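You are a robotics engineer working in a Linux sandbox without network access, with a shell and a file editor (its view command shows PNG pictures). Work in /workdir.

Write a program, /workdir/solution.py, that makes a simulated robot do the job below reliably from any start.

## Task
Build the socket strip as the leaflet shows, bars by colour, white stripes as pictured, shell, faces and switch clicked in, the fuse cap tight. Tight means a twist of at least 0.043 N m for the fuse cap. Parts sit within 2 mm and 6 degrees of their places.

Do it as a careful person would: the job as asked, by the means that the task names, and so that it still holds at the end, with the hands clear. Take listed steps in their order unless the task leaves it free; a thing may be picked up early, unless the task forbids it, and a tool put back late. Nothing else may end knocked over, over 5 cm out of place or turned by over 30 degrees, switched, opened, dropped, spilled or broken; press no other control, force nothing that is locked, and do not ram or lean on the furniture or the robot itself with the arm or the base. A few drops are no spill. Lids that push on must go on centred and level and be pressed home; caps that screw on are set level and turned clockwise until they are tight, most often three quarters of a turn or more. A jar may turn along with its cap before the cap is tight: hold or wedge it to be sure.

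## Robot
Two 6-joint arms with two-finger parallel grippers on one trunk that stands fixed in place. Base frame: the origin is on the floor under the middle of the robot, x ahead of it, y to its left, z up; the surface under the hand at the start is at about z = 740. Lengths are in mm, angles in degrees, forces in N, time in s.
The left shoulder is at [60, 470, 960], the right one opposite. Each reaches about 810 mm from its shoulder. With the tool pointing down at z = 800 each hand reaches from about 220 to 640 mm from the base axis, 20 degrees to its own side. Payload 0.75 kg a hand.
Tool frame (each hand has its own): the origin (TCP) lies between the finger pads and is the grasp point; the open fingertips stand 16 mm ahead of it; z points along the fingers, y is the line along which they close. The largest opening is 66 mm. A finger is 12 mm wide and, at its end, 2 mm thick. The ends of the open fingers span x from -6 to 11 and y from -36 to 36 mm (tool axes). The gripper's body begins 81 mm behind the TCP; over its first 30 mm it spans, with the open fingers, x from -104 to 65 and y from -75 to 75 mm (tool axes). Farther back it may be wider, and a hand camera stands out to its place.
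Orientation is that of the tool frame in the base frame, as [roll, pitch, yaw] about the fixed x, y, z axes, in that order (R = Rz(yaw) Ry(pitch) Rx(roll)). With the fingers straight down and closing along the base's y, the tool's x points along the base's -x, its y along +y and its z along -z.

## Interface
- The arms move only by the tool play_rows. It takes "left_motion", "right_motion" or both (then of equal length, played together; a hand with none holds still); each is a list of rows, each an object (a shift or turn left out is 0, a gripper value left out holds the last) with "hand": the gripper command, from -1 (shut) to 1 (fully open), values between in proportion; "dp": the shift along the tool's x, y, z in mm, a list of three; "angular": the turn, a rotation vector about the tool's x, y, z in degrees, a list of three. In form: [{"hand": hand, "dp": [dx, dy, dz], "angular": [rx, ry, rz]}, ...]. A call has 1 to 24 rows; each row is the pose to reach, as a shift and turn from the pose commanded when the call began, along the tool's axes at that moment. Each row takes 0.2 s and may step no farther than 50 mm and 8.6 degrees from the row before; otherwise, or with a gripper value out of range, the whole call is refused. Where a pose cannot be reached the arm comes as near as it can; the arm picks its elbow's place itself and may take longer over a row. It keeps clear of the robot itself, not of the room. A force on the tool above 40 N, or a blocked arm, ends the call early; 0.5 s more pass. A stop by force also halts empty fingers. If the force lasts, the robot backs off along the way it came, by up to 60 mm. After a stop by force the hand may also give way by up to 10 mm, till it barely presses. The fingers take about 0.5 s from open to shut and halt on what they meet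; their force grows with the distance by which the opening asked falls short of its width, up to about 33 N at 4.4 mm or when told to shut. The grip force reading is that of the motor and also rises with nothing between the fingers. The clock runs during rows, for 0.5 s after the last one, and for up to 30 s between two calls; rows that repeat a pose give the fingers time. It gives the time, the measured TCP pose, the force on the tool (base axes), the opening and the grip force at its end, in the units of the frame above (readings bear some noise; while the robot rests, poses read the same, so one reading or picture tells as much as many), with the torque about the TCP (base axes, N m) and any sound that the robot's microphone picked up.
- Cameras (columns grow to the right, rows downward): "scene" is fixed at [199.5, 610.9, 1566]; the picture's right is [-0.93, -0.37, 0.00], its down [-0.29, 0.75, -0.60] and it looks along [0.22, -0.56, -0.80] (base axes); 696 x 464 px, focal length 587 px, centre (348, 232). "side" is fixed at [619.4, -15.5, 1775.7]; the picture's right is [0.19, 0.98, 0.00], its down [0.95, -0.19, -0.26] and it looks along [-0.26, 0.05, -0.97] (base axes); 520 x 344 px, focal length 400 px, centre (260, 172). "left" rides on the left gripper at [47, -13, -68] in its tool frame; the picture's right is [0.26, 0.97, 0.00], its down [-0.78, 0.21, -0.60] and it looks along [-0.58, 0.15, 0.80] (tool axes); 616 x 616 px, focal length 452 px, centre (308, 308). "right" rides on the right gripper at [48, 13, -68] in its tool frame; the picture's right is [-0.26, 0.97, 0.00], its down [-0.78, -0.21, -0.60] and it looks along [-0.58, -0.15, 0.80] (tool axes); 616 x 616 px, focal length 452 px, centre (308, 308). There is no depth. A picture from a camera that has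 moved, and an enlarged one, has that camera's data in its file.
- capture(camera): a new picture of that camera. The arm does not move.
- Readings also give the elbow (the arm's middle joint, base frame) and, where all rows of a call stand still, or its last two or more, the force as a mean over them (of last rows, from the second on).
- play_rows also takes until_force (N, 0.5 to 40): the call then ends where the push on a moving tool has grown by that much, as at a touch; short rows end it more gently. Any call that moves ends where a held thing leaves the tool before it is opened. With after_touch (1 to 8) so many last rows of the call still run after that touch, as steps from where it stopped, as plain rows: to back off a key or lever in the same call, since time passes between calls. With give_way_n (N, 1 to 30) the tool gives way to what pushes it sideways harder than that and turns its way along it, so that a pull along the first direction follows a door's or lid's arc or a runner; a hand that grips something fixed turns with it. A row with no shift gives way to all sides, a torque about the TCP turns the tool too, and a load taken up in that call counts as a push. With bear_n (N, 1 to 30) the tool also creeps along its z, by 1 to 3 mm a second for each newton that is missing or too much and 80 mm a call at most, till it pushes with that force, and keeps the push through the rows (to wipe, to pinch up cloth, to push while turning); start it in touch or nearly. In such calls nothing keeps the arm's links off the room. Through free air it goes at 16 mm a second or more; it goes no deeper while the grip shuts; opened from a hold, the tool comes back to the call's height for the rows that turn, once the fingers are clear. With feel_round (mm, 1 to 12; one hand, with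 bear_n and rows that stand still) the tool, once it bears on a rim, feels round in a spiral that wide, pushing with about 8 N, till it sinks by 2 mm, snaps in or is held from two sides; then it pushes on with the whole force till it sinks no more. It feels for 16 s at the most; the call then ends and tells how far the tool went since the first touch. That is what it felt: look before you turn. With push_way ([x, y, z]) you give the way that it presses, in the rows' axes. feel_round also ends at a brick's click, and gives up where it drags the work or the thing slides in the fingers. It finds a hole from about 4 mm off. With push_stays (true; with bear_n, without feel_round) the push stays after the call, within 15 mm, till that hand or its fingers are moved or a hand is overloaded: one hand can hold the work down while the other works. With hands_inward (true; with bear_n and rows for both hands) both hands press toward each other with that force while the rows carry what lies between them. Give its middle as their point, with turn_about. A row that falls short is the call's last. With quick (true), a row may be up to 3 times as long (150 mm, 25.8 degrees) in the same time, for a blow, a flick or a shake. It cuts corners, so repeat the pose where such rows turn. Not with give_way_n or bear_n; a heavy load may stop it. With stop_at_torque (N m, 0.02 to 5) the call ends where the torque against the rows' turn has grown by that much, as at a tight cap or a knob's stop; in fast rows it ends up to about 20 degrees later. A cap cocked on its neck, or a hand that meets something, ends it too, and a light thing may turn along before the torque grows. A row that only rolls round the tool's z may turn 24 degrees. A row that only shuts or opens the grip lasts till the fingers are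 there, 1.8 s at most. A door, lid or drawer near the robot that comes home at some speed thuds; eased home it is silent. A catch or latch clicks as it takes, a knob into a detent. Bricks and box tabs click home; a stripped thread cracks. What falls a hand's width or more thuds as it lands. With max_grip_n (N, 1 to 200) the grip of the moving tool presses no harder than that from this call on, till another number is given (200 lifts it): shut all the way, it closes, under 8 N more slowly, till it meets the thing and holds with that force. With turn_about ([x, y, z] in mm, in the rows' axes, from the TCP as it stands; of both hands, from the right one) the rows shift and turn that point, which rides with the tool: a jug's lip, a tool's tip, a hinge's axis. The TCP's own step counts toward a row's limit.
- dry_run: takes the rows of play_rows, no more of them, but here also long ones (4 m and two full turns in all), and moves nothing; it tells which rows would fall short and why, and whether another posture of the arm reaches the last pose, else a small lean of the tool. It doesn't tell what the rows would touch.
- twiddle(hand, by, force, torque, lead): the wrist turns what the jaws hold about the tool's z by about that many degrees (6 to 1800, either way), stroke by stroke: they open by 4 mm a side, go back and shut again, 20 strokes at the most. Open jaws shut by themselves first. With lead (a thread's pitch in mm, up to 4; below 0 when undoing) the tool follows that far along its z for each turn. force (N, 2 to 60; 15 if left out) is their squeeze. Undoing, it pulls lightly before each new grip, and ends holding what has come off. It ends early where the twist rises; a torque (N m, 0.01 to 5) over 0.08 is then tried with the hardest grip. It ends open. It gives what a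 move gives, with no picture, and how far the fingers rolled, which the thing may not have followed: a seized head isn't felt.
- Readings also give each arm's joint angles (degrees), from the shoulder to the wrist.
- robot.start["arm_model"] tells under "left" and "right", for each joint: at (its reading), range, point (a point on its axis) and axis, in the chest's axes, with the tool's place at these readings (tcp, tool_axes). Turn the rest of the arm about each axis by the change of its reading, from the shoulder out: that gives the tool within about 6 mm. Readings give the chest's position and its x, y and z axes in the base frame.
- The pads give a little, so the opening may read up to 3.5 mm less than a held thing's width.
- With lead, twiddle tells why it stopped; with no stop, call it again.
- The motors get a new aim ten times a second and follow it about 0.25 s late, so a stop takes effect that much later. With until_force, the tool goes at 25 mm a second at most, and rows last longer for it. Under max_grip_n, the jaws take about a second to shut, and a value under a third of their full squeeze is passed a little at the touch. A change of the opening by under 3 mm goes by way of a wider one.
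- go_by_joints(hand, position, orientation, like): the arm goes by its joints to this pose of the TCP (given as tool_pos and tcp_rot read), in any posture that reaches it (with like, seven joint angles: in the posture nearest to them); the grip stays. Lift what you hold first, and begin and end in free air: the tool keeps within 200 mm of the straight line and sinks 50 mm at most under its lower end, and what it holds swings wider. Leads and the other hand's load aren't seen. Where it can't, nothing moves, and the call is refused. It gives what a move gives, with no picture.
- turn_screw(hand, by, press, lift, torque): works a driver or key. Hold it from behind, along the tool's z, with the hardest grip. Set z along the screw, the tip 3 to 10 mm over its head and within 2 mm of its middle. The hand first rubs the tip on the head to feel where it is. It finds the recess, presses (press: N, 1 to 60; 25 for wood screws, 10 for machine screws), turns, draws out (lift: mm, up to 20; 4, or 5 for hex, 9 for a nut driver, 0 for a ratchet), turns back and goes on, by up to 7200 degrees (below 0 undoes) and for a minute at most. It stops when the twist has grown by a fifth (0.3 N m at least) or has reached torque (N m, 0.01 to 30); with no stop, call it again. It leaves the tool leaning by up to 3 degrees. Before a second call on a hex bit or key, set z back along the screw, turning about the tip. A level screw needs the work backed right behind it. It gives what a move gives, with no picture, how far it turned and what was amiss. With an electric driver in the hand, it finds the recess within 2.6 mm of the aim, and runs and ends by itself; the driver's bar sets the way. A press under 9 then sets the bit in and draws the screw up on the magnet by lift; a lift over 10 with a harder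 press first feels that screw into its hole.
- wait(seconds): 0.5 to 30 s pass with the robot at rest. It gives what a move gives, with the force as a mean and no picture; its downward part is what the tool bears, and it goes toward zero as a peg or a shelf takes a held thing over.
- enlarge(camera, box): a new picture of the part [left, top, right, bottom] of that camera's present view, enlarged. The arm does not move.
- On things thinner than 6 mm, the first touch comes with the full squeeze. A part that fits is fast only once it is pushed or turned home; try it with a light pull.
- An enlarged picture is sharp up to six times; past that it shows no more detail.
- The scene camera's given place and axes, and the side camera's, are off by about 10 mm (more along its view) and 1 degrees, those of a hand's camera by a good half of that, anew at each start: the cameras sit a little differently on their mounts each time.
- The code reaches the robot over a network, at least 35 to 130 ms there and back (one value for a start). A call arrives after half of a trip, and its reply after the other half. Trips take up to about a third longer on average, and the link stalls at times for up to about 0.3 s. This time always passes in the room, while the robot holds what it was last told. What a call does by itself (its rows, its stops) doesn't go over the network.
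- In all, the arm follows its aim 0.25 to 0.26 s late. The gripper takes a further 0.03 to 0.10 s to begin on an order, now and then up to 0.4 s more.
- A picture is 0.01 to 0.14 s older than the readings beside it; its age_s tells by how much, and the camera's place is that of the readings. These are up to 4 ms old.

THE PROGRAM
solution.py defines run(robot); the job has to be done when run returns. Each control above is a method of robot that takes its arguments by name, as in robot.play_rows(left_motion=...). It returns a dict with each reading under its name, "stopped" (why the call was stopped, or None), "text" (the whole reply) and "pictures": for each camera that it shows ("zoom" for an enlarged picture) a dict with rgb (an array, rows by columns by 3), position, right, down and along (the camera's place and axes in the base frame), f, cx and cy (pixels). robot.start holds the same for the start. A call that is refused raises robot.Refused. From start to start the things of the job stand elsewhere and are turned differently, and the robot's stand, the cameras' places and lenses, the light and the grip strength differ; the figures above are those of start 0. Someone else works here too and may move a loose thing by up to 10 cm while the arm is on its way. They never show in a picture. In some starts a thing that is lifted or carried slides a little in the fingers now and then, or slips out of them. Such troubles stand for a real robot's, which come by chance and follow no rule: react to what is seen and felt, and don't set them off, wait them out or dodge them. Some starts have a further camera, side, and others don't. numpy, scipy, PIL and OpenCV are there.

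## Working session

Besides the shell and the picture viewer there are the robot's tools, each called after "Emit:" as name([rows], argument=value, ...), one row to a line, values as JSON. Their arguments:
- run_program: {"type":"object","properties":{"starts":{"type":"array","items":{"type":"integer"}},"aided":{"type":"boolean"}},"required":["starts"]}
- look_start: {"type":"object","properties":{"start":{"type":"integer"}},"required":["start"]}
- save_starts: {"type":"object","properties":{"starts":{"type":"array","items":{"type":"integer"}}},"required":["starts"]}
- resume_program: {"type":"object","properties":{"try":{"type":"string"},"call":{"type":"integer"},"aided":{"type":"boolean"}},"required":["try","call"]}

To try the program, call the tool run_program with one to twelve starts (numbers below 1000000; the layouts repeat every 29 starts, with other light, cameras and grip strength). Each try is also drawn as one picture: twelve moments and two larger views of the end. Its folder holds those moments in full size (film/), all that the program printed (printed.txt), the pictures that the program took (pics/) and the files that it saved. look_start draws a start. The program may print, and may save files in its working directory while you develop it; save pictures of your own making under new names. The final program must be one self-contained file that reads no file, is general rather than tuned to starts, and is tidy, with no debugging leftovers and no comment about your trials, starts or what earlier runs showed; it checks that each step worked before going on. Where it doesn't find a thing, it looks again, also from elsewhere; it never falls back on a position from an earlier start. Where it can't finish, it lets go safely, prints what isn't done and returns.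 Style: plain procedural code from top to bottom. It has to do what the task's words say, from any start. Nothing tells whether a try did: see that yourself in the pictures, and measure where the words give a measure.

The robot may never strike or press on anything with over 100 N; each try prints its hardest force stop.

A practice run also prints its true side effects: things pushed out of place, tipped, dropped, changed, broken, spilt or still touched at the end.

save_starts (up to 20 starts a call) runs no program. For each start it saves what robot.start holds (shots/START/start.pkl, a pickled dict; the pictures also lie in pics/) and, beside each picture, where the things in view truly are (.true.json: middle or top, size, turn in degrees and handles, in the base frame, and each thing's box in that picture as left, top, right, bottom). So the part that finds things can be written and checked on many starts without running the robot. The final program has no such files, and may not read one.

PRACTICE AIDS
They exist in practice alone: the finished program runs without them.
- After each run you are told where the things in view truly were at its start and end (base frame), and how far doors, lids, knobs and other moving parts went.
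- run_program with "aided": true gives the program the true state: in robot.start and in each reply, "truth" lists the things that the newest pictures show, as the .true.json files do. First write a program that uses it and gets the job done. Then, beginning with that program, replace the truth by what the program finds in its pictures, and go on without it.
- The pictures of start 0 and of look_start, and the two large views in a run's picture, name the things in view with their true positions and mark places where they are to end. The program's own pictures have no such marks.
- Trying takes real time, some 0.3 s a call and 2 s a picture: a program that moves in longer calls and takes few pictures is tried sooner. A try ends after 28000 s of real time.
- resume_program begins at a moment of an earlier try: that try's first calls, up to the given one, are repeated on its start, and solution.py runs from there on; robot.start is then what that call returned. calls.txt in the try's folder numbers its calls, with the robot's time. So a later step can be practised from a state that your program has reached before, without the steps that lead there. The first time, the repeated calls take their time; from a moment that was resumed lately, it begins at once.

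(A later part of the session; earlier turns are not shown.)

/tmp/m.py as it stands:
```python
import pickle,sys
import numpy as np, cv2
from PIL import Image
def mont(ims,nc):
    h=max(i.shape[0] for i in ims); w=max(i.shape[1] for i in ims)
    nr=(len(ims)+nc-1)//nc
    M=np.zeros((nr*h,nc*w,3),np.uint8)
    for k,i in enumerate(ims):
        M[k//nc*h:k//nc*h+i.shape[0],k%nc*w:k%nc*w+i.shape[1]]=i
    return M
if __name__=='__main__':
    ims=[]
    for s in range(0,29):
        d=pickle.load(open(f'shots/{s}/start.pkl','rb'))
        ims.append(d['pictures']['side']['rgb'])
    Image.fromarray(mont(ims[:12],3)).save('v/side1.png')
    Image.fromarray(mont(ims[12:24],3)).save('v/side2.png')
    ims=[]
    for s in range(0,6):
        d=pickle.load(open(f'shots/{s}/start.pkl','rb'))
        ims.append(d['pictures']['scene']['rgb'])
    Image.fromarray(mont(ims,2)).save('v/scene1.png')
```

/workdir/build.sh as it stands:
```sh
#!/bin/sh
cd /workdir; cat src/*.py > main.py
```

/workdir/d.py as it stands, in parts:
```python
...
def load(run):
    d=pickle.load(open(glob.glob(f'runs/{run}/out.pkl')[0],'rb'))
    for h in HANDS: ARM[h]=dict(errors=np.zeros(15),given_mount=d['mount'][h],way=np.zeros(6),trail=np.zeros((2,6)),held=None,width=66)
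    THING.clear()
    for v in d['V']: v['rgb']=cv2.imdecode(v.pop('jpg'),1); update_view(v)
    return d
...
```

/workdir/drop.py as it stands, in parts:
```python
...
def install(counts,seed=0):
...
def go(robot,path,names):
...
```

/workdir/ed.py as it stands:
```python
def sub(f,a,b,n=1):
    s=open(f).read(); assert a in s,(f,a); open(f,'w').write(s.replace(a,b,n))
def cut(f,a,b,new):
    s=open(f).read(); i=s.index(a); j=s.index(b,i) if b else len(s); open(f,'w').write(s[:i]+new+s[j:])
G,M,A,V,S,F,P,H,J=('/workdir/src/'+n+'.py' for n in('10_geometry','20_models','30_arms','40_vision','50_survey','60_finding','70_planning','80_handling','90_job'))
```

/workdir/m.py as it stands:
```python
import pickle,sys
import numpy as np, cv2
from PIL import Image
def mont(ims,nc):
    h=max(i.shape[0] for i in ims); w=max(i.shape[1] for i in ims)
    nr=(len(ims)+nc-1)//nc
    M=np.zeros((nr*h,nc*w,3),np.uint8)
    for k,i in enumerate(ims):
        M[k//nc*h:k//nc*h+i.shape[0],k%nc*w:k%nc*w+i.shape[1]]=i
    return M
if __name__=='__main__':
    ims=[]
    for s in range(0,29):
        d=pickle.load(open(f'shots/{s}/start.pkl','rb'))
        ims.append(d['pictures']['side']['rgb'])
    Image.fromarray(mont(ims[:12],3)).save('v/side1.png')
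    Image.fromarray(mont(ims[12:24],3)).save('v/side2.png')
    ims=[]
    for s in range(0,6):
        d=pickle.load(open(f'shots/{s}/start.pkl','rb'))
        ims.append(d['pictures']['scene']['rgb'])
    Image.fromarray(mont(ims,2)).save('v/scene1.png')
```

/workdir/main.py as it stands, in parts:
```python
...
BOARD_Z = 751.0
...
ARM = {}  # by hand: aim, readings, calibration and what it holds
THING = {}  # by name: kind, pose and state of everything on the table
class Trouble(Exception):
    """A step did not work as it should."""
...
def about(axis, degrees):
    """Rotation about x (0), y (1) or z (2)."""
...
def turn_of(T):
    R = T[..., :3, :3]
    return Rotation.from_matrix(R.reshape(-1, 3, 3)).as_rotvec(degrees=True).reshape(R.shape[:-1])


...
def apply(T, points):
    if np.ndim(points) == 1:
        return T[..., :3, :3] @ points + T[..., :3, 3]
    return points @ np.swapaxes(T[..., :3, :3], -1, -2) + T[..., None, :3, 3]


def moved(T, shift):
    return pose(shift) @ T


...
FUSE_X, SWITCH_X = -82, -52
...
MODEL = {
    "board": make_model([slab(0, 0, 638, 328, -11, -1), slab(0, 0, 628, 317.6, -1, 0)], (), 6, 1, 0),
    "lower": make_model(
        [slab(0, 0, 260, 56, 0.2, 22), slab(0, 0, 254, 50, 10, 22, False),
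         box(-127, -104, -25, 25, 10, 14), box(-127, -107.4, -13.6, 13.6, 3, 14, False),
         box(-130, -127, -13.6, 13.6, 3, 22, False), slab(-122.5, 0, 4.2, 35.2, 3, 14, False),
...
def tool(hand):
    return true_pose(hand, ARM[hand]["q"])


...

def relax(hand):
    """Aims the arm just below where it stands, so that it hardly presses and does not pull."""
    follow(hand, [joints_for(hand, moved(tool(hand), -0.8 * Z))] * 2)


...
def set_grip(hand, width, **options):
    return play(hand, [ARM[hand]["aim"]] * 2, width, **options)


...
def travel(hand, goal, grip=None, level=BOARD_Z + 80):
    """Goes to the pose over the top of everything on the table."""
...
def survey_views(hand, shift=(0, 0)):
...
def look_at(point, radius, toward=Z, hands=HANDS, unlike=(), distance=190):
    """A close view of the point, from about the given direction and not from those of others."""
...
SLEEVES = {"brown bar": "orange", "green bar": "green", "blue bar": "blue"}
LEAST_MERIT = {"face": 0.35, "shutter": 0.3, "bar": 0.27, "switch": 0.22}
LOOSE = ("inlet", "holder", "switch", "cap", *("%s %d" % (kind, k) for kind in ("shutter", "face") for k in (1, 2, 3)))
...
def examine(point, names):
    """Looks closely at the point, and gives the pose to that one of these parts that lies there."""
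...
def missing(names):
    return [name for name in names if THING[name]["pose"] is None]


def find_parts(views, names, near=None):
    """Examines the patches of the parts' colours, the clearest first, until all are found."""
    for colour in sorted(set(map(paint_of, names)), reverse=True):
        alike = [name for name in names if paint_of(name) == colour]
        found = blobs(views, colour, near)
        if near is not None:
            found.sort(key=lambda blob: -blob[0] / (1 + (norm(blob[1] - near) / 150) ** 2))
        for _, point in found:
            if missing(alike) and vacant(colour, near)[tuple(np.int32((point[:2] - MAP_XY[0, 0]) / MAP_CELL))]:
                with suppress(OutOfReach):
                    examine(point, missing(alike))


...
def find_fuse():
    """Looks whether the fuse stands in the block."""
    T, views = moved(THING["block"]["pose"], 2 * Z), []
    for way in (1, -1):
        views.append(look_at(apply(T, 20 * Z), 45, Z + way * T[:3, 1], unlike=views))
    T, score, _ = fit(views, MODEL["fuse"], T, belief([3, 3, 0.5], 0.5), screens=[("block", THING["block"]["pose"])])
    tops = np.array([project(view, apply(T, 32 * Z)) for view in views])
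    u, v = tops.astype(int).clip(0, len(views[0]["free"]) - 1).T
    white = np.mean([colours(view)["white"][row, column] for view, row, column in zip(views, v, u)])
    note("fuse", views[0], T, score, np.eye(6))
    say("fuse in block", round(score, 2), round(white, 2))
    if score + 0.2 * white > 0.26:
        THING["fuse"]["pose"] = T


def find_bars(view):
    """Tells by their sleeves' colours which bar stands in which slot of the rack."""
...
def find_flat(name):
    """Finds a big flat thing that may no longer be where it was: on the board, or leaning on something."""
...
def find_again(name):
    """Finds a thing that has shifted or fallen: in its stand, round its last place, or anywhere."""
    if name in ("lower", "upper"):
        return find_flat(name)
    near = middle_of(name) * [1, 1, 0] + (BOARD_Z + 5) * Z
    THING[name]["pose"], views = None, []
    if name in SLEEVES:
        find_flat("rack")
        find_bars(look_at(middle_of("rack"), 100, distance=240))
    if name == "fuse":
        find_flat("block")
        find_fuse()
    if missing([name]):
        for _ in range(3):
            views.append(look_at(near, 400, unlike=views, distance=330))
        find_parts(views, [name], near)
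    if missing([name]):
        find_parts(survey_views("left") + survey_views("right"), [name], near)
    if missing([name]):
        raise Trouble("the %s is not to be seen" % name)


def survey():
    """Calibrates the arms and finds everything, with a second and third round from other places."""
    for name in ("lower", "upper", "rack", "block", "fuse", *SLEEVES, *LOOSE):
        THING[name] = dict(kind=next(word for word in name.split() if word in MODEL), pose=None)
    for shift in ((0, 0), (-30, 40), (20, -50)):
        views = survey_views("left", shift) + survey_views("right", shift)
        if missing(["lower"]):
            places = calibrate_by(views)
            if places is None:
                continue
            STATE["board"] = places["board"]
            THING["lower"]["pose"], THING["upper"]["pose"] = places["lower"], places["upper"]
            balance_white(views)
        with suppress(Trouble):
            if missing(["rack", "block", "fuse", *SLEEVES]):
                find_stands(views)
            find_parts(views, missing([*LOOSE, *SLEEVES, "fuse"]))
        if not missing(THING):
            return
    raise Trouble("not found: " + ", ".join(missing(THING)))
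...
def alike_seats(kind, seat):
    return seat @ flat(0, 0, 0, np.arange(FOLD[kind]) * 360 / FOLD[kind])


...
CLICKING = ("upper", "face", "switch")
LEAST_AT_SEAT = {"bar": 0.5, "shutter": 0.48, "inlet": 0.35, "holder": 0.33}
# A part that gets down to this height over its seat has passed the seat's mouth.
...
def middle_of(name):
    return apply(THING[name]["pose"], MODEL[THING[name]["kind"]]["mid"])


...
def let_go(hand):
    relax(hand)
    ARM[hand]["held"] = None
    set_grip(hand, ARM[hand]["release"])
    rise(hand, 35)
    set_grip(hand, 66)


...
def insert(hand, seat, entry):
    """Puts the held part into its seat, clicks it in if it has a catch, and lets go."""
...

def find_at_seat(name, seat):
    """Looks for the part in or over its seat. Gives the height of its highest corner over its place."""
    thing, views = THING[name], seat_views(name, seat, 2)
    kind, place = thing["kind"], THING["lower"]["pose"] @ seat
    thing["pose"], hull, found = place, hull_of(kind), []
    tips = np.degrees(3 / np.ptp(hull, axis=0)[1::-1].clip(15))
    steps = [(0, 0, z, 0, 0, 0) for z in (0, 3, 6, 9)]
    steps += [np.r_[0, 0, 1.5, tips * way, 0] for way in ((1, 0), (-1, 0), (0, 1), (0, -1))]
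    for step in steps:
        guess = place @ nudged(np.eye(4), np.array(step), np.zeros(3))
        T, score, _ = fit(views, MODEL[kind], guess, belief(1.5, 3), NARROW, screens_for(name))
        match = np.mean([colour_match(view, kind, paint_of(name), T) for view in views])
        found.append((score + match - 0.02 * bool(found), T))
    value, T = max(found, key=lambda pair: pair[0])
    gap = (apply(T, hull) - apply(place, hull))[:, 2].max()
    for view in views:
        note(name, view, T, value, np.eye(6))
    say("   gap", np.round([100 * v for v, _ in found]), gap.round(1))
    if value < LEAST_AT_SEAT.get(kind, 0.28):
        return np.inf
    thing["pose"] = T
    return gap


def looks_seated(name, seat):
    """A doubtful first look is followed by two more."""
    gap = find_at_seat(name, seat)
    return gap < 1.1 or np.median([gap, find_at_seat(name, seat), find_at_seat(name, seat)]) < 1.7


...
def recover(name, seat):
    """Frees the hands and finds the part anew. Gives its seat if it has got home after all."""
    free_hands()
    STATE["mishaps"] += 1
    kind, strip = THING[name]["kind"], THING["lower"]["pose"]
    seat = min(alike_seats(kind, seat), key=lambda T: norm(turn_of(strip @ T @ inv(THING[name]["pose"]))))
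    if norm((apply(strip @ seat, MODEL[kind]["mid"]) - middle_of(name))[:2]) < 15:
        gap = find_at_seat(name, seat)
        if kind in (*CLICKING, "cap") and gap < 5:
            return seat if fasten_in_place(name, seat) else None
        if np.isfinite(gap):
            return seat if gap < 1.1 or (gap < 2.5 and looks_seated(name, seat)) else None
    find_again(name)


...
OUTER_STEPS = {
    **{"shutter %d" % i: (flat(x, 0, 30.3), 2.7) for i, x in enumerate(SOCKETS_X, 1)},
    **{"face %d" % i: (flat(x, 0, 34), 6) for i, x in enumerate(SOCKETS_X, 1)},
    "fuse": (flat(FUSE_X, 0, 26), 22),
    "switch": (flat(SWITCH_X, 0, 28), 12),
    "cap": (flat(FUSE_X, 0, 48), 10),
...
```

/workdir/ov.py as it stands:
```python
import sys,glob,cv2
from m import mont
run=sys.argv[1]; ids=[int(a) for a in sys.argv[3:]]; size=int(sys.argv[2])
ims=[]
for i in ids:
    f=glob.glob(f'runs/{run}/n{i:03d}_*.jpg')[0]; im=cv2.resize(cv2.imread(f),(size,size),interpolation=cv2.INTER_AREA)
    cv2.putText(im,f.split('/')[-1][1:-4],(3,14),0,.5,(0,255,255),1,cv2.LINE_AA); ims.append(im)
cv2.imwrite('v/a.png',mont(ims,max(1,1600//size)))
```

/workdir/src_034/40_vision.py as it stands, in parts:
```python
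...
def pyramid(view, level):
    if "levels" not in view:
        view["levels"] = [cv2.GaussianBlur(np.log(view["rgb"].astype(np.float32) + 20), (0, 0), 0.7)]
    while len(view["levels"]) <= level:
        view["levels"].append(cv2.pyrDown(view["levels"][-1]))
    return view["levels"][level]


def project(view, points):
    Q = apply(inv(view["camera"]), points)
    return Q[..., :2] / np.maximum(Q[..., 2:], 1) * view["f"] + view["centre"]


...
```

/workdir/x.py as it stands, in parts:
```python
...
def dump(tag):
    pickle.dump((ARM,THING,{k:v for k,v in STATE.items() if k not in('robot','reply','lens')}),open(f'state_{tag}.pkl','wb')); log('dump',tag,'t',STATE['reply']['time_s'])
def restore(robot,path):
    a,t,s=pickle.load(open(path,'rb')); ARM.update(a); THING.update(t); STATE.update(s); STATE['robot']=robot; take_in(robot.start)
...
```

```bash
cd /workdir && cat drop.py; cat > e1.py <<'E'
from ed import *
sub(H,'''    relax(hand)
    ARM[hand]["held"] = None
    set_grip(hand, ARM[hand]["release"])''','''    ARM[hand]["held"] = None
    relax(hand)
    set_grip(hand, ARM[hand]["release"])''')
sub(H,'"inlet": 0.35, "holder": 0.33}','"inlet": 0.33, "holder": 0.32, "fuse": 0.5}')
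sub(H,'''def find_at_seat(name, seat):''','''def light_on_holder(view):
    """The lightest patch on the black holder's top as a share of the shell's white. It tells of the fuse."""
    light, ring = pyramid(view, 0).min(2), about(2, np.arange(0, 360, 15))[:, :, 0]
    patches = []
    for height, radii in ((48, np.arange(1, 7)), (40, [15])):
        points = np.concatenate([radius * ring for radius in radii]) + [FUSE_X, 0, height]
        u, v = project(view, apply(THING["lower"]["pose"], points)).astype(int).clip(0, len(light) - 1).T
        patches.append(light[v, u])
    return np.exp(np.percentile(patches[0], 96) - np.percentile(patches[1], 75))


def find_at_seat(name, seat):''')
sub(H,'''    say("   gap", np.round([100 * v for v, _ in found]), gap.round(1))
''','''    say("   gap", np.round([100 * v for v, _ in found]), gap.round(1))
    if kind == "fuse":
        say("   light", [round(light_on_holder(view), 2) for view in views])
        value = max(map(light_on_holder, views), default=0)
''')
sub(H,'''    seat = min(alike_seats(kind, seat), key=lambda T: norm(turn_of(strip @ T @ inv(THING[name]["pose"]))))
    if norm((apply(strip @ seat, MODEL[kind]["mid"]) - middle_of(name))[:2]) < 15:
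        gap = find_at_seat(name, seat)
''','''    last = THING[name]["pose"]
    seat = min(alike_seats(kind, seat), key=lambda T: norm(turn_of(strip @ T @ inv(last))))
    if norm((apply(strip @ seat, MODEL[kind]["mid"]) - middle_of(name))[:2]) < 15:
        THING[name]["tried_seat"] = seat
    if "tried_seat" in THING[name]:
        seat = THING[name]["tried_seat"]
        gap = find_at_seat(name, seat)
''')
sub(H,'''(gap < 2.5 and looks_seated(name, seat)) else None
    find_again(name)''','''(gap < 2.5 and looks_seated(name, seat)) else None
    THING[name]["pose"] = last
    find_again(name)''')
sub(F,'score + 0.2 * white > 0.26','score + 0.2 * white > 0.19')
sub(F,'"switch": 0.22}','"switch": 0.22, "fuse": 0.15}')
E
python e1.py && ./build.sh; grep -n -A12 "^def pyramid" src/40_vision.py; grep -n "fuse" runs/048_start37/log.txt | head
```

```text
from x import *
import x, traceback
def install(counts,seed=0):
    look=main.look_in_hand; rng=np.random.default_rng(seed)
    def look_in_hand(hand):
        name=ARM[hand]['held']
        if counts.get(name,0)>0 and sys._getframe(1).f_code.co_name=='insert':
            counts[name]-=1; log('DROP',name,middle_of(name))
            T=tool(hand); U=moved(T@pose(R=about(0,rng.uniform(-20,20))),np.r_[rng.uniform(-40,10),rng.uniform(-30,30),10])
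            if counts[name]%2==0 and within_range(joints_for(hand,U)): follow(hand,straight(hand,T,U,10))
            ARM[hand]['held']=None
            set_grip(hand,min(66,ARM[hand]['width']+25)); set_grip(hand,0); ARM[hand]['held']=name
        return look(hand)
    main.look_in_hand=look_in_hand
def go(robot,path,names):
    restore(robot,path)
    try:
        for name in names:
            steps=INNER_STEPS if name in INNER_STEPS else OUTER_STEPS
            if name=='shutter 1': main.place_strip(steps); main.close_catches()
            main.check_under(name,steps); main.put_in(name,*steps[name]); main.close_catches(); dump(name)
        builtins.print('all done')
    except Exception as e:
        log(traceback.format_exc()); builtins.print('EXC',repr(e)[:150]); dump('exc')
60:def pyramid(view, level):
61-    if "levels" not in view:
62-        view["levels"] = [cv2.GaussianBlur(np.log(view["rgb"].astype(np.float32) + 20), (0, 0), 0.7)]
63-    while len(view["levels"]) <= level:
64-        view["levels"].append(cv2.pyrDown(view["levels"][-1]))
65-    return view["levels"][level]
66-
67-
68-def project(view, points):
69-    Q = apply(inv(view["camera"]), points)
70-    return Q[..., :2] / np.maximum(Q[..., 2:], 1) * view["f"] + view["centre"]
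71-
72-
9:  [3] find_stands fuse 0.14 [0. 0. 0.] [-0. -0. -0.] sd [1. 1. 1.]
10:fuse in block 0.14 0.51
11:examine fuse 0.02 [ 195.2 -223.4  753.2] tilt 90.0 179.0
12:examine fuse 0.11 [ 751.  -448.9  745.7] tilt 90.0 179.0
13:examine fuse 0.1 [ 751.1 -448.9  745.6] tilt 90.0 -1.0
14:  [4] find_parts fuse 0.10 [0. 0. 0.] [ 0.  0. -0.] sd [1. 1. 1.]
228:Not done: shutter 1, shutter 2, shutter 3, face 1, face 2, face 3, fuse, switch, cap
```

```bash
cd /workdir && grep -n " 820.3" runs/048_start37/calls.txt; cat > solution.py <<'E'
import sys; sys.path.insert(0,"/workdir")
from drop import *
def run(robot):
    t=robot.start['time_s']
    if t>1000:
        restore(robot,'/workdir/runs/048_start63/state_face 3.pkl')
        for _ in range(3): find_at_seat('fuse',OUTER_STEPS['fuse'][0])
        a,th,s=pickle.load(open('/workdir/runs/048_start63/state_face 3.pkl','rb')); THING['fuse']['pose']=th['fuse']['pose']
        dump('x'); robot.start=STATE['reply']
        install({'fuse':1})
        go(robot,'state_x.pkl',['fuse','switch','cap'])
    else:
        go(robot,'/workdir/runs/048_start37/state_upper.pkl',list(OUTER_STEPS))
E
export OPENBLAS_NUM_THREADS=1; python ov.py 048_start37 600 1 2 3
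```

```text
412:412 820.3 s play_rows
```

View /workdir/v/a.png

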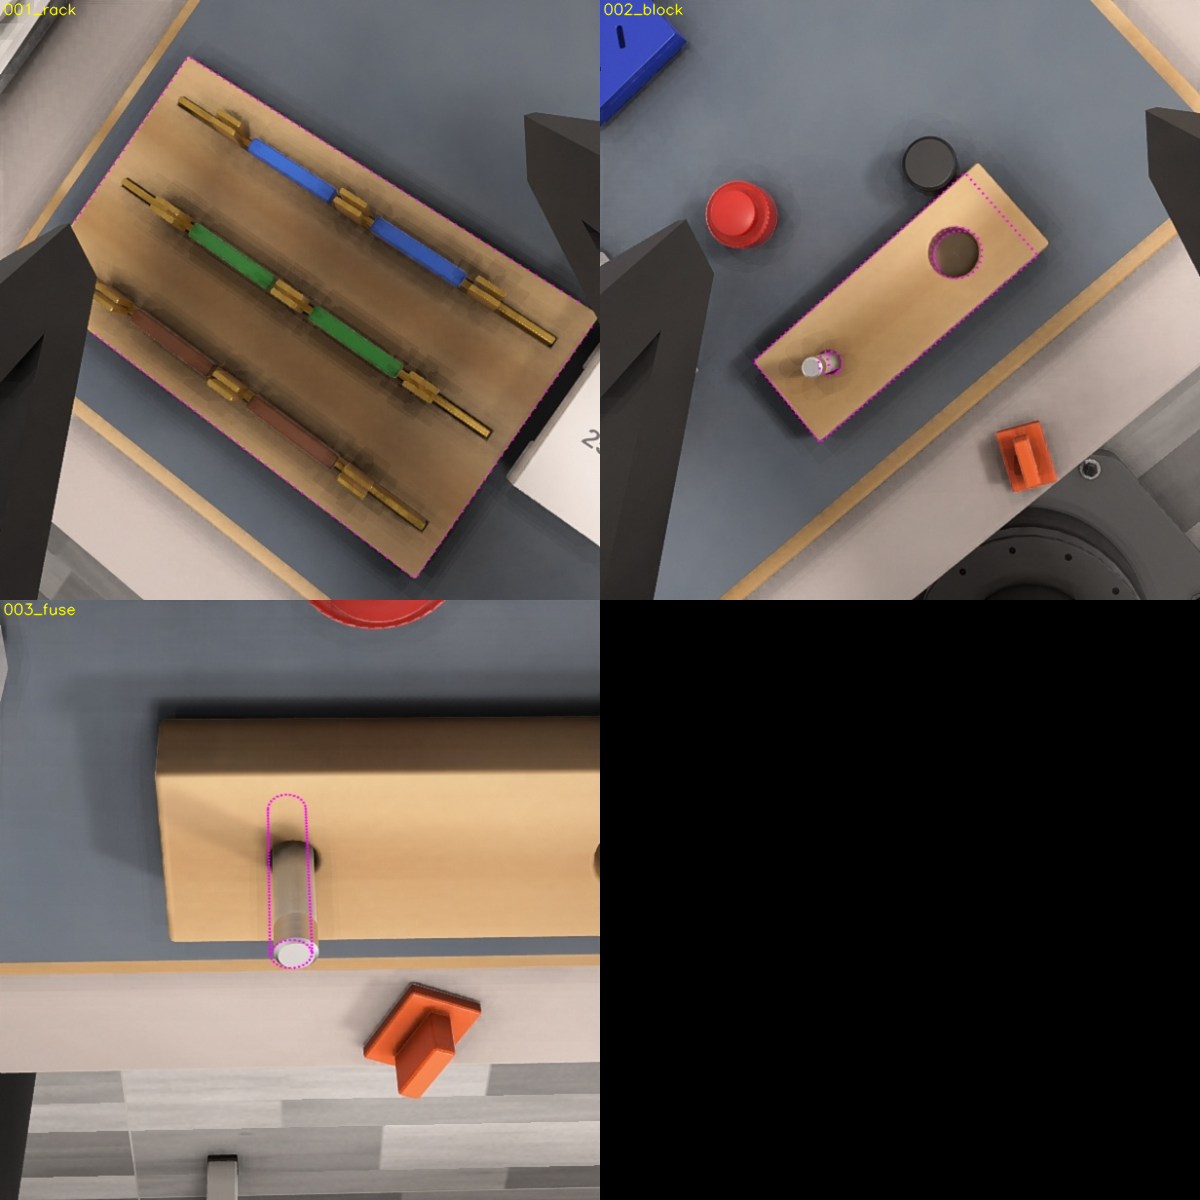

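Emit:
resume_program(try="048_start63", call=564)

```text
start 63: the program ran to its end; ended at 1206 s after 92 calls; force stops 0; side effects: none; picture: runs/049_start63/film.png
truly, at the start (base frame, mm): lower shell middle [509.0, 70.0, 762.0], turned -90.0 degrees; brown contact bar middle [359.0, 287.0, 764.0], turned -90.0 degrees; green contact bar middle [394.0, 287.0, 764.0], turned -90.0 degrees; blue contact bar middle [429.0, 287.0, 764.0], turned -90.0 degrees; power inlet middle [293.0, 231.0, 752.0], turned 113.0 degrees; fuse holder middle [464.0, 279.0, 773.0], turned -11.0 degrees; ceramic fuse middle [357.0, -100.0, 769.0], turned -90.0 degrees; safety shutter middle [585.0, -208.0, 757.0], turned 79.0 degrees; safety shutter middle [628.0, 16.0, 757.0], turned -46.0 degrees; safety shutter middle [293.0, -85.0, 746.0], turned -142.0 degrees; upper shell middle [405.0, 54.0, 762.0], turned 79.0 degrees; switch button middle [601.0, -53.0, 763.0], turned -160.0 degrees; fuse cap middle [376.0, -324.0, 747.0], turned 81.0 degrees; socket face middle [499.0, -110.0, 758.0], turned -90.0 degrees; socket face middle [463.0, -257.0, 754.0], turned -5.0 degrees; socket face middle [537.0, -196.0, 758.0], turned -180.0 degrees
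truly, at the end (base frame, mm): lower shell middle [402.0, 52.0, 762.0], turned -80.0 degrees; brown contact bar middle [396.0, 5.0, 765.0], turned -80.0 degrees; green contact bar middle [408.0, 8.0, 765.0], turned 100.0 degrees; blue contact bar middle [423.0, 10.0, 765.0], turned -80.0 degrees; power inlet middle [382.0, 170.0, 766.0], turned -81.0 degrees; fuse holder middle [388.0, 133.0, 776.0], turned 10.0 degrees; ceramic fuse middle [390.0, 41.0, 803.0], turned -175.0 degrees; safety shutter middle [410.0, 8.0, 788.0], turned 100.0 degrees; safety shutter middle [401.0, 57.0, 788.0], turned -80.0 degrees; safety shutter middle [418.0, -41.0, 788.0], turned 100.0 degrees; upper shell middle [402.0, 52.0, 780.0], turned -80.0 degrees; switch button middle [601.0, -53.0, 763.0], turned -160.0 degrees; fuse cap middle [376.0, -324.0, 747.0], turned 81.0 degrees; socket face middle [401.0, 57.0, 793.0], turned -80.0 degrees; socket face middle [417.0, -41.0, 793.0], turned -80.0 degrees; socket face middle [409.0, 8.0, 793.0], turned -80.0 degrees
EXC Trouble('the left arm was stopped on its way')
```

```bash
cd /workdir && grep -v sees_strip runs/049_start63/log.txt | cut -c1-220; sed -n '/^def travel/,/^def park/p' src/30_arms.py; sed -n '/^def bring/,/^def /p' src/*.py
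```

```text
  [3] run fuse 0.14 [ 0.2 -0.1  0. ] [-0.3  0.2 -0. ] sd [1. 1. 1.]
  [4] run fuse 0.14 [ 0.2 -0.1  0. ] [-0.3  0.2 -0. ] sd [1. 1. 1.]
   gap [14.  9.  6.  4. 11.  9. 14.  8.] 0.0
   light [np.float32(0.37), np.float32(0.34)]
  [7] run fuse 0.14 [ 1.1  0.3 -0.8] [0.7 0.9 0. ] sd [1. 1. 1.]
  [8] run fuse 0.14 [ 1.1  0.3 -0.8] [0.7 0.9 0. ] sd [1. 1. 1.]
   gap [14.  9.  6.  7. 10.  9.  6.  6.] -0.7
   light [np.float32(0.49), np.float32(0.38)]
  [11] run fuse 0.17 [ 1.1  0.3 -0.9] [1.  0.9 0. ] sd [1. 1. 1.]
  [12] run fuse 0.17 [ 1.1  0.3 -0.9] [1.  0.9 0. ] sd [1. 1. 1.]
   gap [17. 10.  9.  7. 14. 10.  6.  7.] -0.8
   light [np.float32(0.49), np.float32(0.38)]
dump x t 1071.4
fuse direct left 3.2 t 1071.4
  [13] sight_part fuse 0.42 [ 1.1 -0.5  0. ] [ 0.1  0.  -0. ] sd [0.6 0.1 3.3]
   at grasp [ 6.2 -0.8 -9.9] 20
  [14] sight_part fuse 0.34 [-0.9  0.2  0. ] [-0.1 -0.1 -0. ] sd [0.6 0.2 2.6]
   at grasp [ 2.1 -0.7 -4.8] 20
  [15] sight_part fuse 0.39 [-0.  -0.3  0. ] [ 0.2 -0.1 -0. ] sd [0.5 0.1 2.6]
   at grasp [0.  0.1 0.8] 20
   closed 4.6 6.0 [-0.7  0.3 -0.4]
  [16] pick fuse 0.52 [-0.8  0.5  0. ] [ 0.3  0.7 -0.3] sd [1. 1. 1.]
DROP fuse [411.4  93.  865.6]
Trying again: the fuse slipped from the fingers
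  [17] find_again block 0.47 [-0.2  0.3  0. ] [ 0.   0.  -0.7] sd [1. 1. 1.]
  [18] find_again fuse 0.08 [0. 0. 0.] [ 0. -0. -0.] sd [1. 1. 1.]
fuse in block 0.08 0.0
examine fuse 0.04 [362.1  93.9 791.1] tilt 90.0 10.0
examine fuse 0.12 [415.6 111.6 791.3] tilt 90.0 10.0
examine fuse 0.11 [415.5 111.4 791. ] tilt 90.0 10.0
examine fuse 0.04 [352.2 150.  789.6] tilt 90.0 -170.0
examine fuse 0.04 [415.2 171.4 753.3] tilt 90.0 -170.0
examine fuse 0.05 [398.2 -79.9 768.6] tilt 0.0 -0.0
      * left hand out of reach, approached as far as the arm can: row 2 (row 2: the arm would meet the robot's body; short by 8.0 mm and 7.0 degrees)
Trying again: the left arm was stopped on its way
Traceback (most recent call last):
  File "/workdir/drop.py", line 21, in go
    main.check_under(name,steps); main.put_in(name,*steps[name]); main.close_catches(); dump(name)
                                  ~~~~~~~~~~~^^^^^^^^^^^^^^^^^^^
  File "/workdir/main.py", line 2535, in put_in
    home = recover(name, seat) if lost else advance(name, seat, entry)
           ~~~~~~~^^^^^^^^^^^^
  File "/workdir/main.py", line 2435, in recover
    find_again(name)
    ~~~~~~~~~~^^^^^^
  File "/workdir/main.py", line 1480, in find_again
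    find_parts(views, [name], near)
    ~~~~~~~~~~^^^^^^^^^^^^^^^^^^^^^
  File "/workdir/main.py", line 1371, in find_parts
    examine(point, missing(alike))
    ~~~~~~~^^^^^^^^^^^^^^^^^^^^^^^
  File "/workdir/main.py", line 1331, in examine
    views.append(look_at(point, max(map(radius_of, names)) + 18, unlike=views[-3:]))
                 ~~~~~~~^^^^^^^^^^^^^^^^^^^^^^^^^^^^^^^^^^^^^^^^^^^^^^^^^^^^^^^^^^^
  File "/workdir/main.py", line 1066, in look_at
    bring(hand, goal)
    ~~~~~^^^^^^^^^^^^
  File "/workdir/main.py", line 628, in bring
    travel(hand, goal, None if ARM[hand]["held"] else 66)
    ~~~~~~^^^^^^^^^^^^^^^^^^^^^^^^^^^^^^^^^^^^^^^^^^^^^^^
  File "/workdir/main.py", line 613, in travel
    raise Trouble("the %s arm was stopped on its way" % hand)
main.Trouble: the left arm was stopped on its way

dump exc t 1206.3
def travel(hand, goal, grip=None, level=BOARD_Z + 80):
    """Goes to the pose over the top of everything on the table."""
    points = carried_points(hand)
    start = tool(hand)
    ARM[hand]["bias"] = np.zeros(6)
    first, last = raised(hand, start, points, level), raised(hand, goal, points, level)
    a, b = joints_for(hand, first), joints_for(hand, last)
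    way = pose_at(hand, np.linspace(a, b, 21))
    step = inv(way[:-1]) @ way[1:]
    count = int(20 * max(norm(step[:, :3, 3], axis=1).max() / 40, norm(turn_of(step), axis=1).max() / 7.5))
    path = straight(hand, start, first, 25) if norm(first - start) > 1 else []
    path += [joints_for(hand, raised(hand, true_pose(hand, q), points, level))
             for q in np.linspace(a, b, count + 2)[1:]]
    if norm(last - goal) > 1:
        path += straight(hand, last, goal, 15)
    if not follow(hand, path + path[-1:], grip):
        raise Trouble("the %s arm was stopped on its way" % hand)
    miss = ARM[hand]["q"] - path[-1]
    ARM[hand]["aim"] += miss - np.clip(miss, -0.4, 0.4)


def park(hand):
def bring(hand, goal):
    """Travels with one arm, the other being out of its way. Empty fingers open."""
    park(HANDS[1 - HANDS.index(hand)])
    STATE["active"] = hand
    travel(hand, goal, None if ARM[hand]["held"] else 66)


# ---------------------------------------------------------------------------- fitting models

WIDE = ((2, 6), (2, 4), (1, 5), (1, 3), (0, 4), (0, 2))  # pyramid level, reach in its pixels
NARROW = WIDE[2:]


def camera_pose(picture):
```

```bash
cd /workdir && grep -n "suppress(OutOfReach)\|class \|except OutOfReach" src/*.py; cat > e1.py <<'E'
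from ed import *
sub(F,'''                with suppress(OutOfReach):
                    examine(''','''                with suppress(Trouble):
                    examine(''')
sub(F,'''        with suppress(OutOfReach):
            views.append(look_at(last''','''        with suppress(Trouble):
            views.append(look_at(last''')
sub(H,'"fuse": 0.5}','"fuse": 0.65}')
sub(F,'''    near = middle_of(name) * [1, 1, 0] + (BOARD_Z + 5) * Z
    THING[name]["pose"], views = None, []
    if name in SLEEVES:
        find_flat("rack")
        find_bars(look_at(middle_of("rack"), 100, distance=240))
    if name == "fuse":
        find_flat("block")
        find_fuse()
    if missing([name]):
        for _ in range(3):
            views.append(look_at(near, 400, unlike=views, distance=330))
        find_parts(views, [name], near)
    if missing([name]):
        find_parts(survey_views("left") + survey_views("right"), [name], near)
    if missing([name]):
        raise Trouble("the %s is not to be seen" % name)
''','''    near = middle_of(name) * [1, 1, 0] + (BOARD_Z + 5) * Z
    THING[name]["pose"] = None
    for shift in ((0, 0), (-30, 40)):
        with suppress(Trouble):
            if name in SLEEVES:
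                find_flat("rack")
                find_bars(look_at(middle_of("rack"), 100, distance=240))
            if name == "fuse":
                find_flat("block")
                find_fuse()
        with suppress(Trouble):
            views = []
            while missing([name]) and len(views) < 3:
                views.append(look_at(near + [*shift, 0], 400, unlike=views, distance=330))
            find_parts(views, missing([name]), near)
        with suppress(Trouble):
            if missing([name]):
                find_parts(survey_views("left", shift) + survey_views("right", shift), [name], near)
        if not missing([name]):
            return
    raise Trouble("the %s is not to be seen" % name)
''')
E
python e1.py && ./build.sh; cat > solution.py <<'E'
import sys; sys.path.insert(0,"/workdir")
from drop import *
def run(robot):
    t=robot.start['time_s']
    if t>1000:
        look=main.look_in_hand; n=[1]
        def look_in_hand(hand):
            name=ARM[hand]['held']
            if name=='fuse' and n[0]:
                n[0]=0; T=tool(hand); travel(hand,moved(T,np.r_[520-T[0,3],120-T[1,3],-60]))
                ARM[hand]['held']=None; set_grip(hand,30); set_grip(hand,0); ARM[hand]['held']=name
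            return look(hand)
        main.look_in_hand=look_in_hand
        go(robot,'/workdir/runs/048_start63/state_face 3.pkl',['fuse','switch','cap'])
    else:
        go(robot,'/workdir/runs/048_start37/state_upper.pkl',list(OUTER_STEPS))
E
```

```text
src/10_geometry.py:31:class Trouble(Exception):
src/10_geometry.py:35:class OutOfReach(Trouble):
src/60_finding.py:301:                with suppress(OutOfReach):
src/60_finding.py:377:        with suppress(OutOfReach):
```

Emit:
resume_program(try="048_start63", call=564)

```text
start 63: the program ran to its end; ended at 2170 s after 589 calls; force stops 0; side effects: none; picture: runs/050_start63/film.png
truly, at the start (base frame, mm): lower shell middle [509.0, 70.0, 762.0], turned -90.0 degrees; brown contact bar middle [359.0, 287.0, 764.0], turned -90.0 degrees; green contact bar middle [394.0, 287.0, 764.0], turned -90.0 degrees; blue contact bar middle [429.0, 287.0, 764.0], turned -90.0 degrees; power inlet middle [293.0, 231.0, 752.0], turned 113.0 degrees; fuse holder middle [464.0, 279.0, 773.0], turned -11.0 degrees; ceramic fuse middle [357.0, -100.0, 769.0], turned -90.0 degrees; safety shutter middle [585.0, -208.0, 757.0], turned 79.0 degrees; safety shutter middle [628.0, 16.0, 757.0], turned -46.0 degrees; safety shutter middle [293.0, -85.0, 746.0], turned -142.0 degrees; upper shell middle [405.0, 54.0, 762.0], turned 79.0 degrees; switch button middle [601.0, -53.0, 763.0], turned -160.0 degrees; fuse cap middle [376.0, -324.0, 747.0], turned 81.0 degrees; socket face middle [499.0, -110.0, 758.0], turned -90.0 degrees; socket face middle [463.0, -257.0, 754.0], turned -5.0 degrees; socket face middle [537.0, -196.0, 758.0], turned -180.0 degrees
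truly, at the end (base frame, mm): lower shell middle [402.0, 52.0, 762.0], turned -80.0 degrees; power inlet middle [382.0, 170.0, 766.0], turned -81.0 degrees; fuse holder middle [388.0, 133.0, 776.0], turned 10.0 degrees; ceramic fuse middle [505.0, 134.0, 767.0], turned 119.0 degrees; upper shell middle [402.0, 52.0, 780.0], turned -80.0 degrees; switch button middle [601.0, -53.0, 763.0], turned -160.0 degrees; fuse cap middle [376.0, -324.0, 747.0], turned 81.0 degrees; socket face middle [401.0, 57.0, 793.0], turned -80.0 degrees; socket face middle [417.0, -41.0, 793.0], turned -80.0 degrees; socket face middle [409.0, 8.0, 793.0], turned -80.0 degrees; blue outlet middle [639.0, -360.0, 769.0], turned -86.0 degrees; red outlet middle [643.0, -450.0, 769.0], turned -93.0 degrees; card tray left back ear middle [540.0, -453.0, 741.0], turned to 0.0 degrees (shut 90.0, open 0.0); card tray left wall top middle [452.0, -389.0, 741.0], turned to 0.0 degrees (shut 90.0, open 0.0); card tray left inner wall middle [460.0, -353.0, 741.0], turned to 0.0 degrees (shut 90.0, open 0.0); card tray left outer wall middle [445.0, -426.0, 741.0], turned to 0.0 degrees (shut 90.0, open 0.0)
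truly, parts that move: card tray left inner wall turns from 90 (shut) to 0 (open) degrees: 0 at the start, 0 to 0 on the way, 0 at the end; card tray left wall top turns from 90 (shut) to 0 (open) degrees: 0 at the start, 0 to 0 on the way, 0 at the end; card tray left front ear turns from 90 (shut) to 0 (open) degrees: 0 at the start, 0 to 0 on the way, 0 at the end; card tray left outer wall turns from 90 (shut) to 0 (open) degrees: 0 at the start, 0 to 0 on the way, 0 at the end; card tray front wall turns from 90 (shut) to 0 (open) degrees: 0 at the start, 0 to 0 on the way, 0 at the end; card tray left back ear turns from 90 (shut) to 0 (open) degrees: 0 at the start, 0 to 0 on the way, 0 at the end
EXC Trouble('the fuse is not to be seen')
```

```bash
cd /workdir; grep -v "sees_strip\|twist" runs/050_start63/log.txt | cut -c1-200
```

```text
fuse direct left 3.2 t 1048.4
  [1] sight_part fuse 0.55 [ 1.2 -0.4  0. ] [ 0.1 -0.1 -0. ] sd [0.4 0.1 2.6]
   at grasp [1.1 0.2 1. ] 20
   closed 4.8 6.0 [ 0.5 -0.5 -0.8]
  [2] pick fuse 0.47 [-0.2  0.3  0.1] [-1.2 -1.   0.1] sd [1. 1. 1.]
Trying again: the fuse slipped from the fingers
  [3] find_again block 0.46 [0.1 0.  0. ] [ 0.   0.  -0.7] sd [1. 1. 1.]
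  [4] find_again fuse 0.06 [0. 0. 0.] [0. 0. 0.] sd [1. 1. 1.]
fuse in block 0.06 0.0
examine fuse 0.13 [416.9 105.  791.4] tilt 90.0 10.0
examine fuse 0.12 [415.8 110.9 791.4] tilt 90.0 -80.0
examine fuse 0.11 [415.4 113.2 790.4] tilt 90.0 -170.0
examine fuse 0.04 [421.1 118.  790.7] tilt 90.0 10.0
examine fuse 0.04 [416.7 142.  791. ] tilt 90.0 10.0
examine fuse -0.0 [305.1  73.  754.3] tilt 90.0 -180.0
examine fuse 0.03 [708.8 173.  758.9] tilt 72.0 28.0
examine fuse 0.01 [284.   59.9 752.9] tilt 90.0 -179.0
examine fuse 0.1 [679.2 138.6 748.6] tilt 90.0 1.0
examine fuse 0.09 [679.4 128.2 748.6] tilt 90.0 1.0
examine fuse 0.09 [682.  126.1 761.2] tilt 72.0 29.0
examine fuse 0.1 [682.  126.  761.2] tilt 72.0 28.0
examine fuse 0.05 [608.8 390.7 752.6] tilt 90.0 -180.0
examine fuse 0.07 [316.2  57.2 747.8] tilt 90.0 0.0
examine fuse -0.06 [ 465.6 -113.6  752.8] tilt 35.0 169.0
examine fuse 0.09 [ 459.9 -243.5  750.4] tilt 90.0 0.0
examine fuse 0.06 [ 459.9 -243.5  750.3] tilt 90.0 -180.0
examine fuse 0.04 [612.9 390.6 752.2] tilt 90.0 91.0
examine fuse 0.1 [ 481.8 -243.2  748.7] tilt 90.0 -180.0
examine fuse 0.09 [ 490.9 -243.2  748.7] tilt 90.0 -180.0
examine fuse 0.03 [ 452.4 -247.9  755.4] tilt 90.0 91.0
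examine fuse -0.05 [686.8 514.5 744. ] tilt 90.0 -62.0
examine fuse 0.13 [416.7 110.8 788.5] tilt 90.0 -170.0
examine fuse 0.04 [421.6 115.2 790.6] tilt 90.0 10.0
examine fuse 0.04 [415.2 151.3 791. ] tilt 90.0 10.0
examine fuse 0.13 [415.6 111.2 791. ] tilt 90.0 10.0
examine fuse 0.12 [415.6 111.3 791. ] tilt 90.0 -170.0
examine fuse -0.03 [512.  435.  762.7] tilt 29.0 178.0
examine fuse -0.01 [440.8 438.5 754. ] tilt 36.0 49.0
      * left hand out of reach, approached as far as the arm can: row 7 (row 7: the arm would meet the robot's body; short by 6.0 mm and 6.0 degrees)
      * left hand out of reach, approached as far as the arm can: row 1 (row 1: the arm would meet the robot's body; short by 33.0 mm and 5.0 degrees)
      * left hand out of reach, approached as far as the arm can: row 10 (row 10: the arm would meet the robot's body; short by 7.0 mm and 10.0 degrees)
      * left hand out of reach, approached as far as the arm can: row 1 (row 1: the arm would meet the robot's body; short by 28.0 mm and 4.0 degrees)
      * left hand out of reach, approached as far as the arm can: row 1 (row 1: the arm would meet the robot's body; short by 3.0 mm and 4.0 degrees)
examine fuse 0.09 [ 685.8 -132.   748.4] tilt 90.0 1.0
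examine fuse 0.11 [ 685.8 -136.8  748.5] tilt 90.0 1.0
examine fuse -0.06 [517.6 449.  766.1] tilt 0.0 -144.0
examine fuse -0.03 [280.6 402.5 756.2] tilt 52.0 10.0
examine fuse -0.04 [625.  444.7 753.1] tilt 111.0 55.0
examine fuse 0.02 [269.8 490.3 746.3] tilt 90.0 0.0
examine fuse -0.03 [ 207.1 -190.3  754.7] tilt 23.0 -146.0
  [5] find_again block 0.51 [-0.7  0.1 -0. ] [-0.  0.  0.] sd [1. 1. 1.]
  [6] find_again fuse 0.05 [0. 0. 0.] [ 0. -0.  0.] sd [1. 1. 1.]
fuse in block 0.05 0.0
examine fuse 0.1 [418.8  99.9 782.2] tilt 90.0 10.0
examine fuse 0.09 [420.1  89.7 788.5] tilt 90.0 -170.0
examine fuse 0.05 [411.7 170.6 789.7] tilt 90.0 -170.0
examine fuse 0.1 [415.9 111.  789.6] tilt 90.0 10.0
examine fuse 0.04 [422.  112.1 790.8] tilt 90.0 10.0
examine fuse 0.01 [313.7 186.1 750.6] tilt 90.0 0.0
examine fuse 0.05 [355.4 163.9 754.8] tilt 90.0 -170.0
examine fuse 0.08 [315.1 297.9 748.6] tilt 90.0 -180.0
examine fuse 0.09 [314.9 293.1 749.6] tilt 90.0 -180.0
examine fuse 0.01 [711.8 161.5 754.5] tilt 48.0 28.0
examine fuse 0.09 [682.4 113.3 748.9] tilt 90.0 1.0
examine fuse 0.1 [682.6 102.9 748.8] tilt 90.0 1.0
examine fuse 0.02 [311.1 168.1 755.8] tilt 90.0 0.0
examine fuse 0.07 [638.7 294.3 754.3] tilt 90.0 0.0
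      * left hand out of reach, approached as far as the arm can: row 10 (row 10: the arm would meet the robot's body; short by 3.0 mm and 2.0 degrees)
examine fuse -0.06 [ 469.7 -129.   754.6] tilt 0.0 180.0
      * left hand out of reach, approached as far as the arm can: row 7 (row 7: the arm would meet the robot's body; short by 3.0 mm and 2.0 degrees)
examine fuse -0.02 [195.9  30.8 762.2] tilt 16.0 -23.0
examine fuse 0.01 [247.   78.9 755.7] tilt 180.0 0.0
      * left hand out of reach, approached as far as the arm can: row 13 (row 13: the arm would meet the robot's body; short by 4.0 mm and 9.0 degrees)
examine fuse 0.13 [416.4 111.9 788.7] tilt 90.0 -170.0
examine fuse 0.04 [422.4 110.9 790.9] tilt 90.0 10.0
examine fuse 0.12 [415.7 111.1 789.7] tilt 90.0 -170.0
examine fuse 0.03 [423.5 102.6 790.4] tilt 90.0 -170.0
examine fuse 0.05 [415.6 148.8 791.1] tilt 90.0 -170.0
examine fuse 0.02 [701.2  82.6 747.2] tilt 76.0 60.0
examine fuse 0.09 [692.9 137.2 760.4] tilt 72.0 28.0
examine fuse 0.09 [682.1 126.6 748.9] tilt 90.0 1.0
examine fuse -0.05 [486.5 443.  768.5] tilt 0.0 0.0
examine fuse -0.06 [404.4 444.7 766.4] tilt 0.0 -50.0
examine fuse -0.01 [647.3 512.9 754. ] tilt 0.0 -36.0
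examine fuse 0.04 [276.4 459.7 751.5] tilt 90.0 -180.0
examine fuse 0.12 [ 686.4 -127.   749. ] tilt 90.0 -179.0
examine fuse 0.07 [ 685.5 -117.7  749.7] tilt 90.0 -179.0
examine fuse 0.01 [331.8 431.4 758.2] tilt 41.0 45.0
examine fuse 0.0 [655.4 474.6 754.6] tilt 0.0 -121.0
      * left hand out of reach, approached as far as the arm can: row 6 (row 6: the arm would meet the robot's body; short by 4.0 mm and 4.0 degrees)
examine fuse -0.02 [668.3 516.  755.4] tilt 90.0 -161.0
examine fuse -0.0 [ 806.3 -353.2  766.1] tilt 40.0 29.0
examine fuse 0.03 [ 644.5 -415.1  746.6] tilt 90.0 -3.0
Trying again: the fuse is not to be seen
Traceback (most recent call last):
  File "/workdir/drop.py", line 21, in go
    main.check_under(name,steps); main.put_in(name,*steps[name]); main.close_catches(); dump(name)
                                  ~~~~~~~~~~~^^^^^^^^^^^^^^^^^^^
  File "/workdir/main.py", line 2540, in put_in
    home = recover(name, seat) if lost else advance(name, seat, entry)
           ~~~~~~~^^^^^^^^^^^^
  File "/workdir/main.py", line 2440, in recover
    find_again(name)
    ~~~~~~~~~~^^^^^^
  File "/workdir/main.py", line 1489, in find_again
    raise Trouble("the %s is not to be seen" % name)
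main.Trouble: the fuse is not to be seen

dump exc t 2169.7
```

```bash
cd /workdir && cat > solution.py <<'E'
import sys; sys.path.insert(0,"/workdir")
from drop import *
def run(robot):
    main.find_again=None
    go(robot,'/workdir/runs/048_start63/state_face 3.pkl',['fuse'])
    for _ in range(2): find_at_seat('fuse',OUTER_STEPS['fuse'][0])
E
export OPENBLAS_NUM_THREADS=1; ls runs/050_start63/pics | head -20; cat pv.py
```

```text
1001_zoom.json
1001_zoom.png
1004_zoom.json
1004_zoom.png
1007_zoom.json
1007_zoom.png
1009_zoom.json
1009_zoom.png
1012_zoom.json
1012_zoom.png
1014_zoom.json
1014_zoom.png
1017_zoom.json
1017_zoom.png
1019_zoom.json
1019_zoom.png
1021_zoom.json
1021_zoom.png
1023_zoom.json
1023_zoom.png
import sys,glob,cv2
from m import mont
run=sys.argv[1]; size=int(sys.argv[2]); t0,t1=map(float,sys.argv[3:5]); step=int(sys.argv[5]) if len(sys.argv)>5 else 1
calls=[l.split() for l in open(f'runs/{run}/calls.txt')]; pc=[c for c in calls if c[3] in('capture','enlarge')]
fs=sorted((f for f in glob.glob(f'runs/{run}/pics/*.png') if not f.split('/')[-1].startswith('000_')),key=lambda f:int(f.split('/')[-1].split('_')[0]))
print(len(fs),len(pc)); ims=[]
for c,f in list(zip(pc[-len(fs):],fs)):
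    if t0<=float(c[1])<=t1:
        im=cv2.resize(cv2.imread(f),(size,size),interpolation=cv2.INTER_AREA); cv2.putText(im,f"{c[0]} {c[1]}s {f.split('/')[-1][:-4]}",(3,14),0,.45,(0,255,255),1,cv2.LINE_AA); ims.append(im)
ims=ims[::step]; print(len(ims)); cv2.imwrite('v/a.png',mont(ims,max(1,1600//size)))
```

Emit:
resume_program(try="048_start63", call=564)

```text
start 63: the program ran to its end; ended at 1115 s after 38 calls; force stops 0; side effects: none; picture: runs/051_start63/film.png
truly, at the start (base frame, mm): lower shell middle [509.0, 70.0, 762.0], turned -90.0 degrees; brown contact bar middle [359.0, 287.0, 764.0], turned -90.0 degrees; green contact bar middle [394.0, 287.0, 764.0], turned -90.0 degrees; blue contact bar middle [429.0, 287.0, 764.0], turned -90.0 degrees; power inlet middle [293.0, 231.0, 752.0], turned 113.0 degrees; fuse holder middle [464.0, 279.0, 773.0], turned -11.0 degrees; ceramic fuse middle [357.0, -100.0, 769.0], turned -90.0 degrees; safety shutter middle [585.0, -208.0, 757.0], turned 79.0 degrees; safety shutter middle [628.0, 16.0, 757.0], turned -46.0 degrees; safety shutter middle [293.0, -85.0, 746.0], turned -142.0 degrees; upper shell middle [405.0, 54.0, 762.0], turned 79.0 degrees; switch button middle [601.0, -53.0, 763.0], turned -160.0 degrees; fuse cap middle [376.0, -324.0, 747.0], turned 81.0 degrees; socket face middle [499.0, -110.0, 758.0], turned -90.0 degrees; socket face middle [463.0, -257.0, 754.0], turned -5.0 degrees; socket face middle [537.0, -196.0, 758.0], turned -180.0 degrees
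truly, at the end (base frame, mm): lower shell middle [402.0, 52.0, 762.0], turned -80.0 degrees; fuse holder middle [388.0, 133.0, 776.0], turned 10.0 degrees; ceramic fuse middle [388.0, 133.0, 793.0], turned 110.0 degrees; upper shell middle [402.0, 52.0, 780.0], turned -80.0 degrees; switch button middle [601.0, -53.0, 763.0], turned -160.0 degrees; fuse cap middle [376.0, -324.0, 747.0], turned 81.0 degrees; socket face middle [401.0, 57.0, 793.0], turned -80.0 degrees; socket face middle [417.0, -41.0, 793.0], turned -80.0 degrees; socket face middle [409.0, 8.0, 793.0], turned -80.0 degrees; card tray left front ear middle [346.0, -413.0, 741.0], turned to 0.0 degrees (shut 90.0, open 0.0); grey work board middle [479.0, 70.0, 752.0], turned -90.0 degrees; card tray left outer wall middle [445.0, -426.0, 741.0], turned to 0.0 degrees (shut 90.0, open 0.0); card tray front wall middle [318.0, -545.0, 741.0], turned to 0.0 degrees (shut 90.0, open 0.0); card tray left wall top middle [452.0, -389.0, 741.0], turned to 0.0 degrees (shut 90.0, open 0.0); card tray left inner wall middle [460.0, -353.0, 741.0], turned to 0.0 degrees (shut 90.0, open 0.0); card tray middle [416.0, -565.0, 741.0], turned -102.0 degrees
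truly, parts that move: card tray left inner wall turns from 90 (shut) to 0 (open) degrees: 0 at the start, 0 to 0 on the way, 0 at the end; card tray left wall top turns from 90 (shut) to 0 (open) degrees: 0 at the start, 0 to 0 on the way, 0 at the end; card tray left front ear turns from 90 (shut) to 0 (open) degrees: 0 at the start, 0 to 0 on the way, 0 at the end; card tray left outer wall turns from 90 (shut) to 0 (open) degrees: 0 at the start, 0 to 0 on the way, 0 at the end; card tray front wall turns from 90 (shut) to 0 (open) degrees: 0 at the start, 0 to 0 on the way, 0 at the end
all done
```

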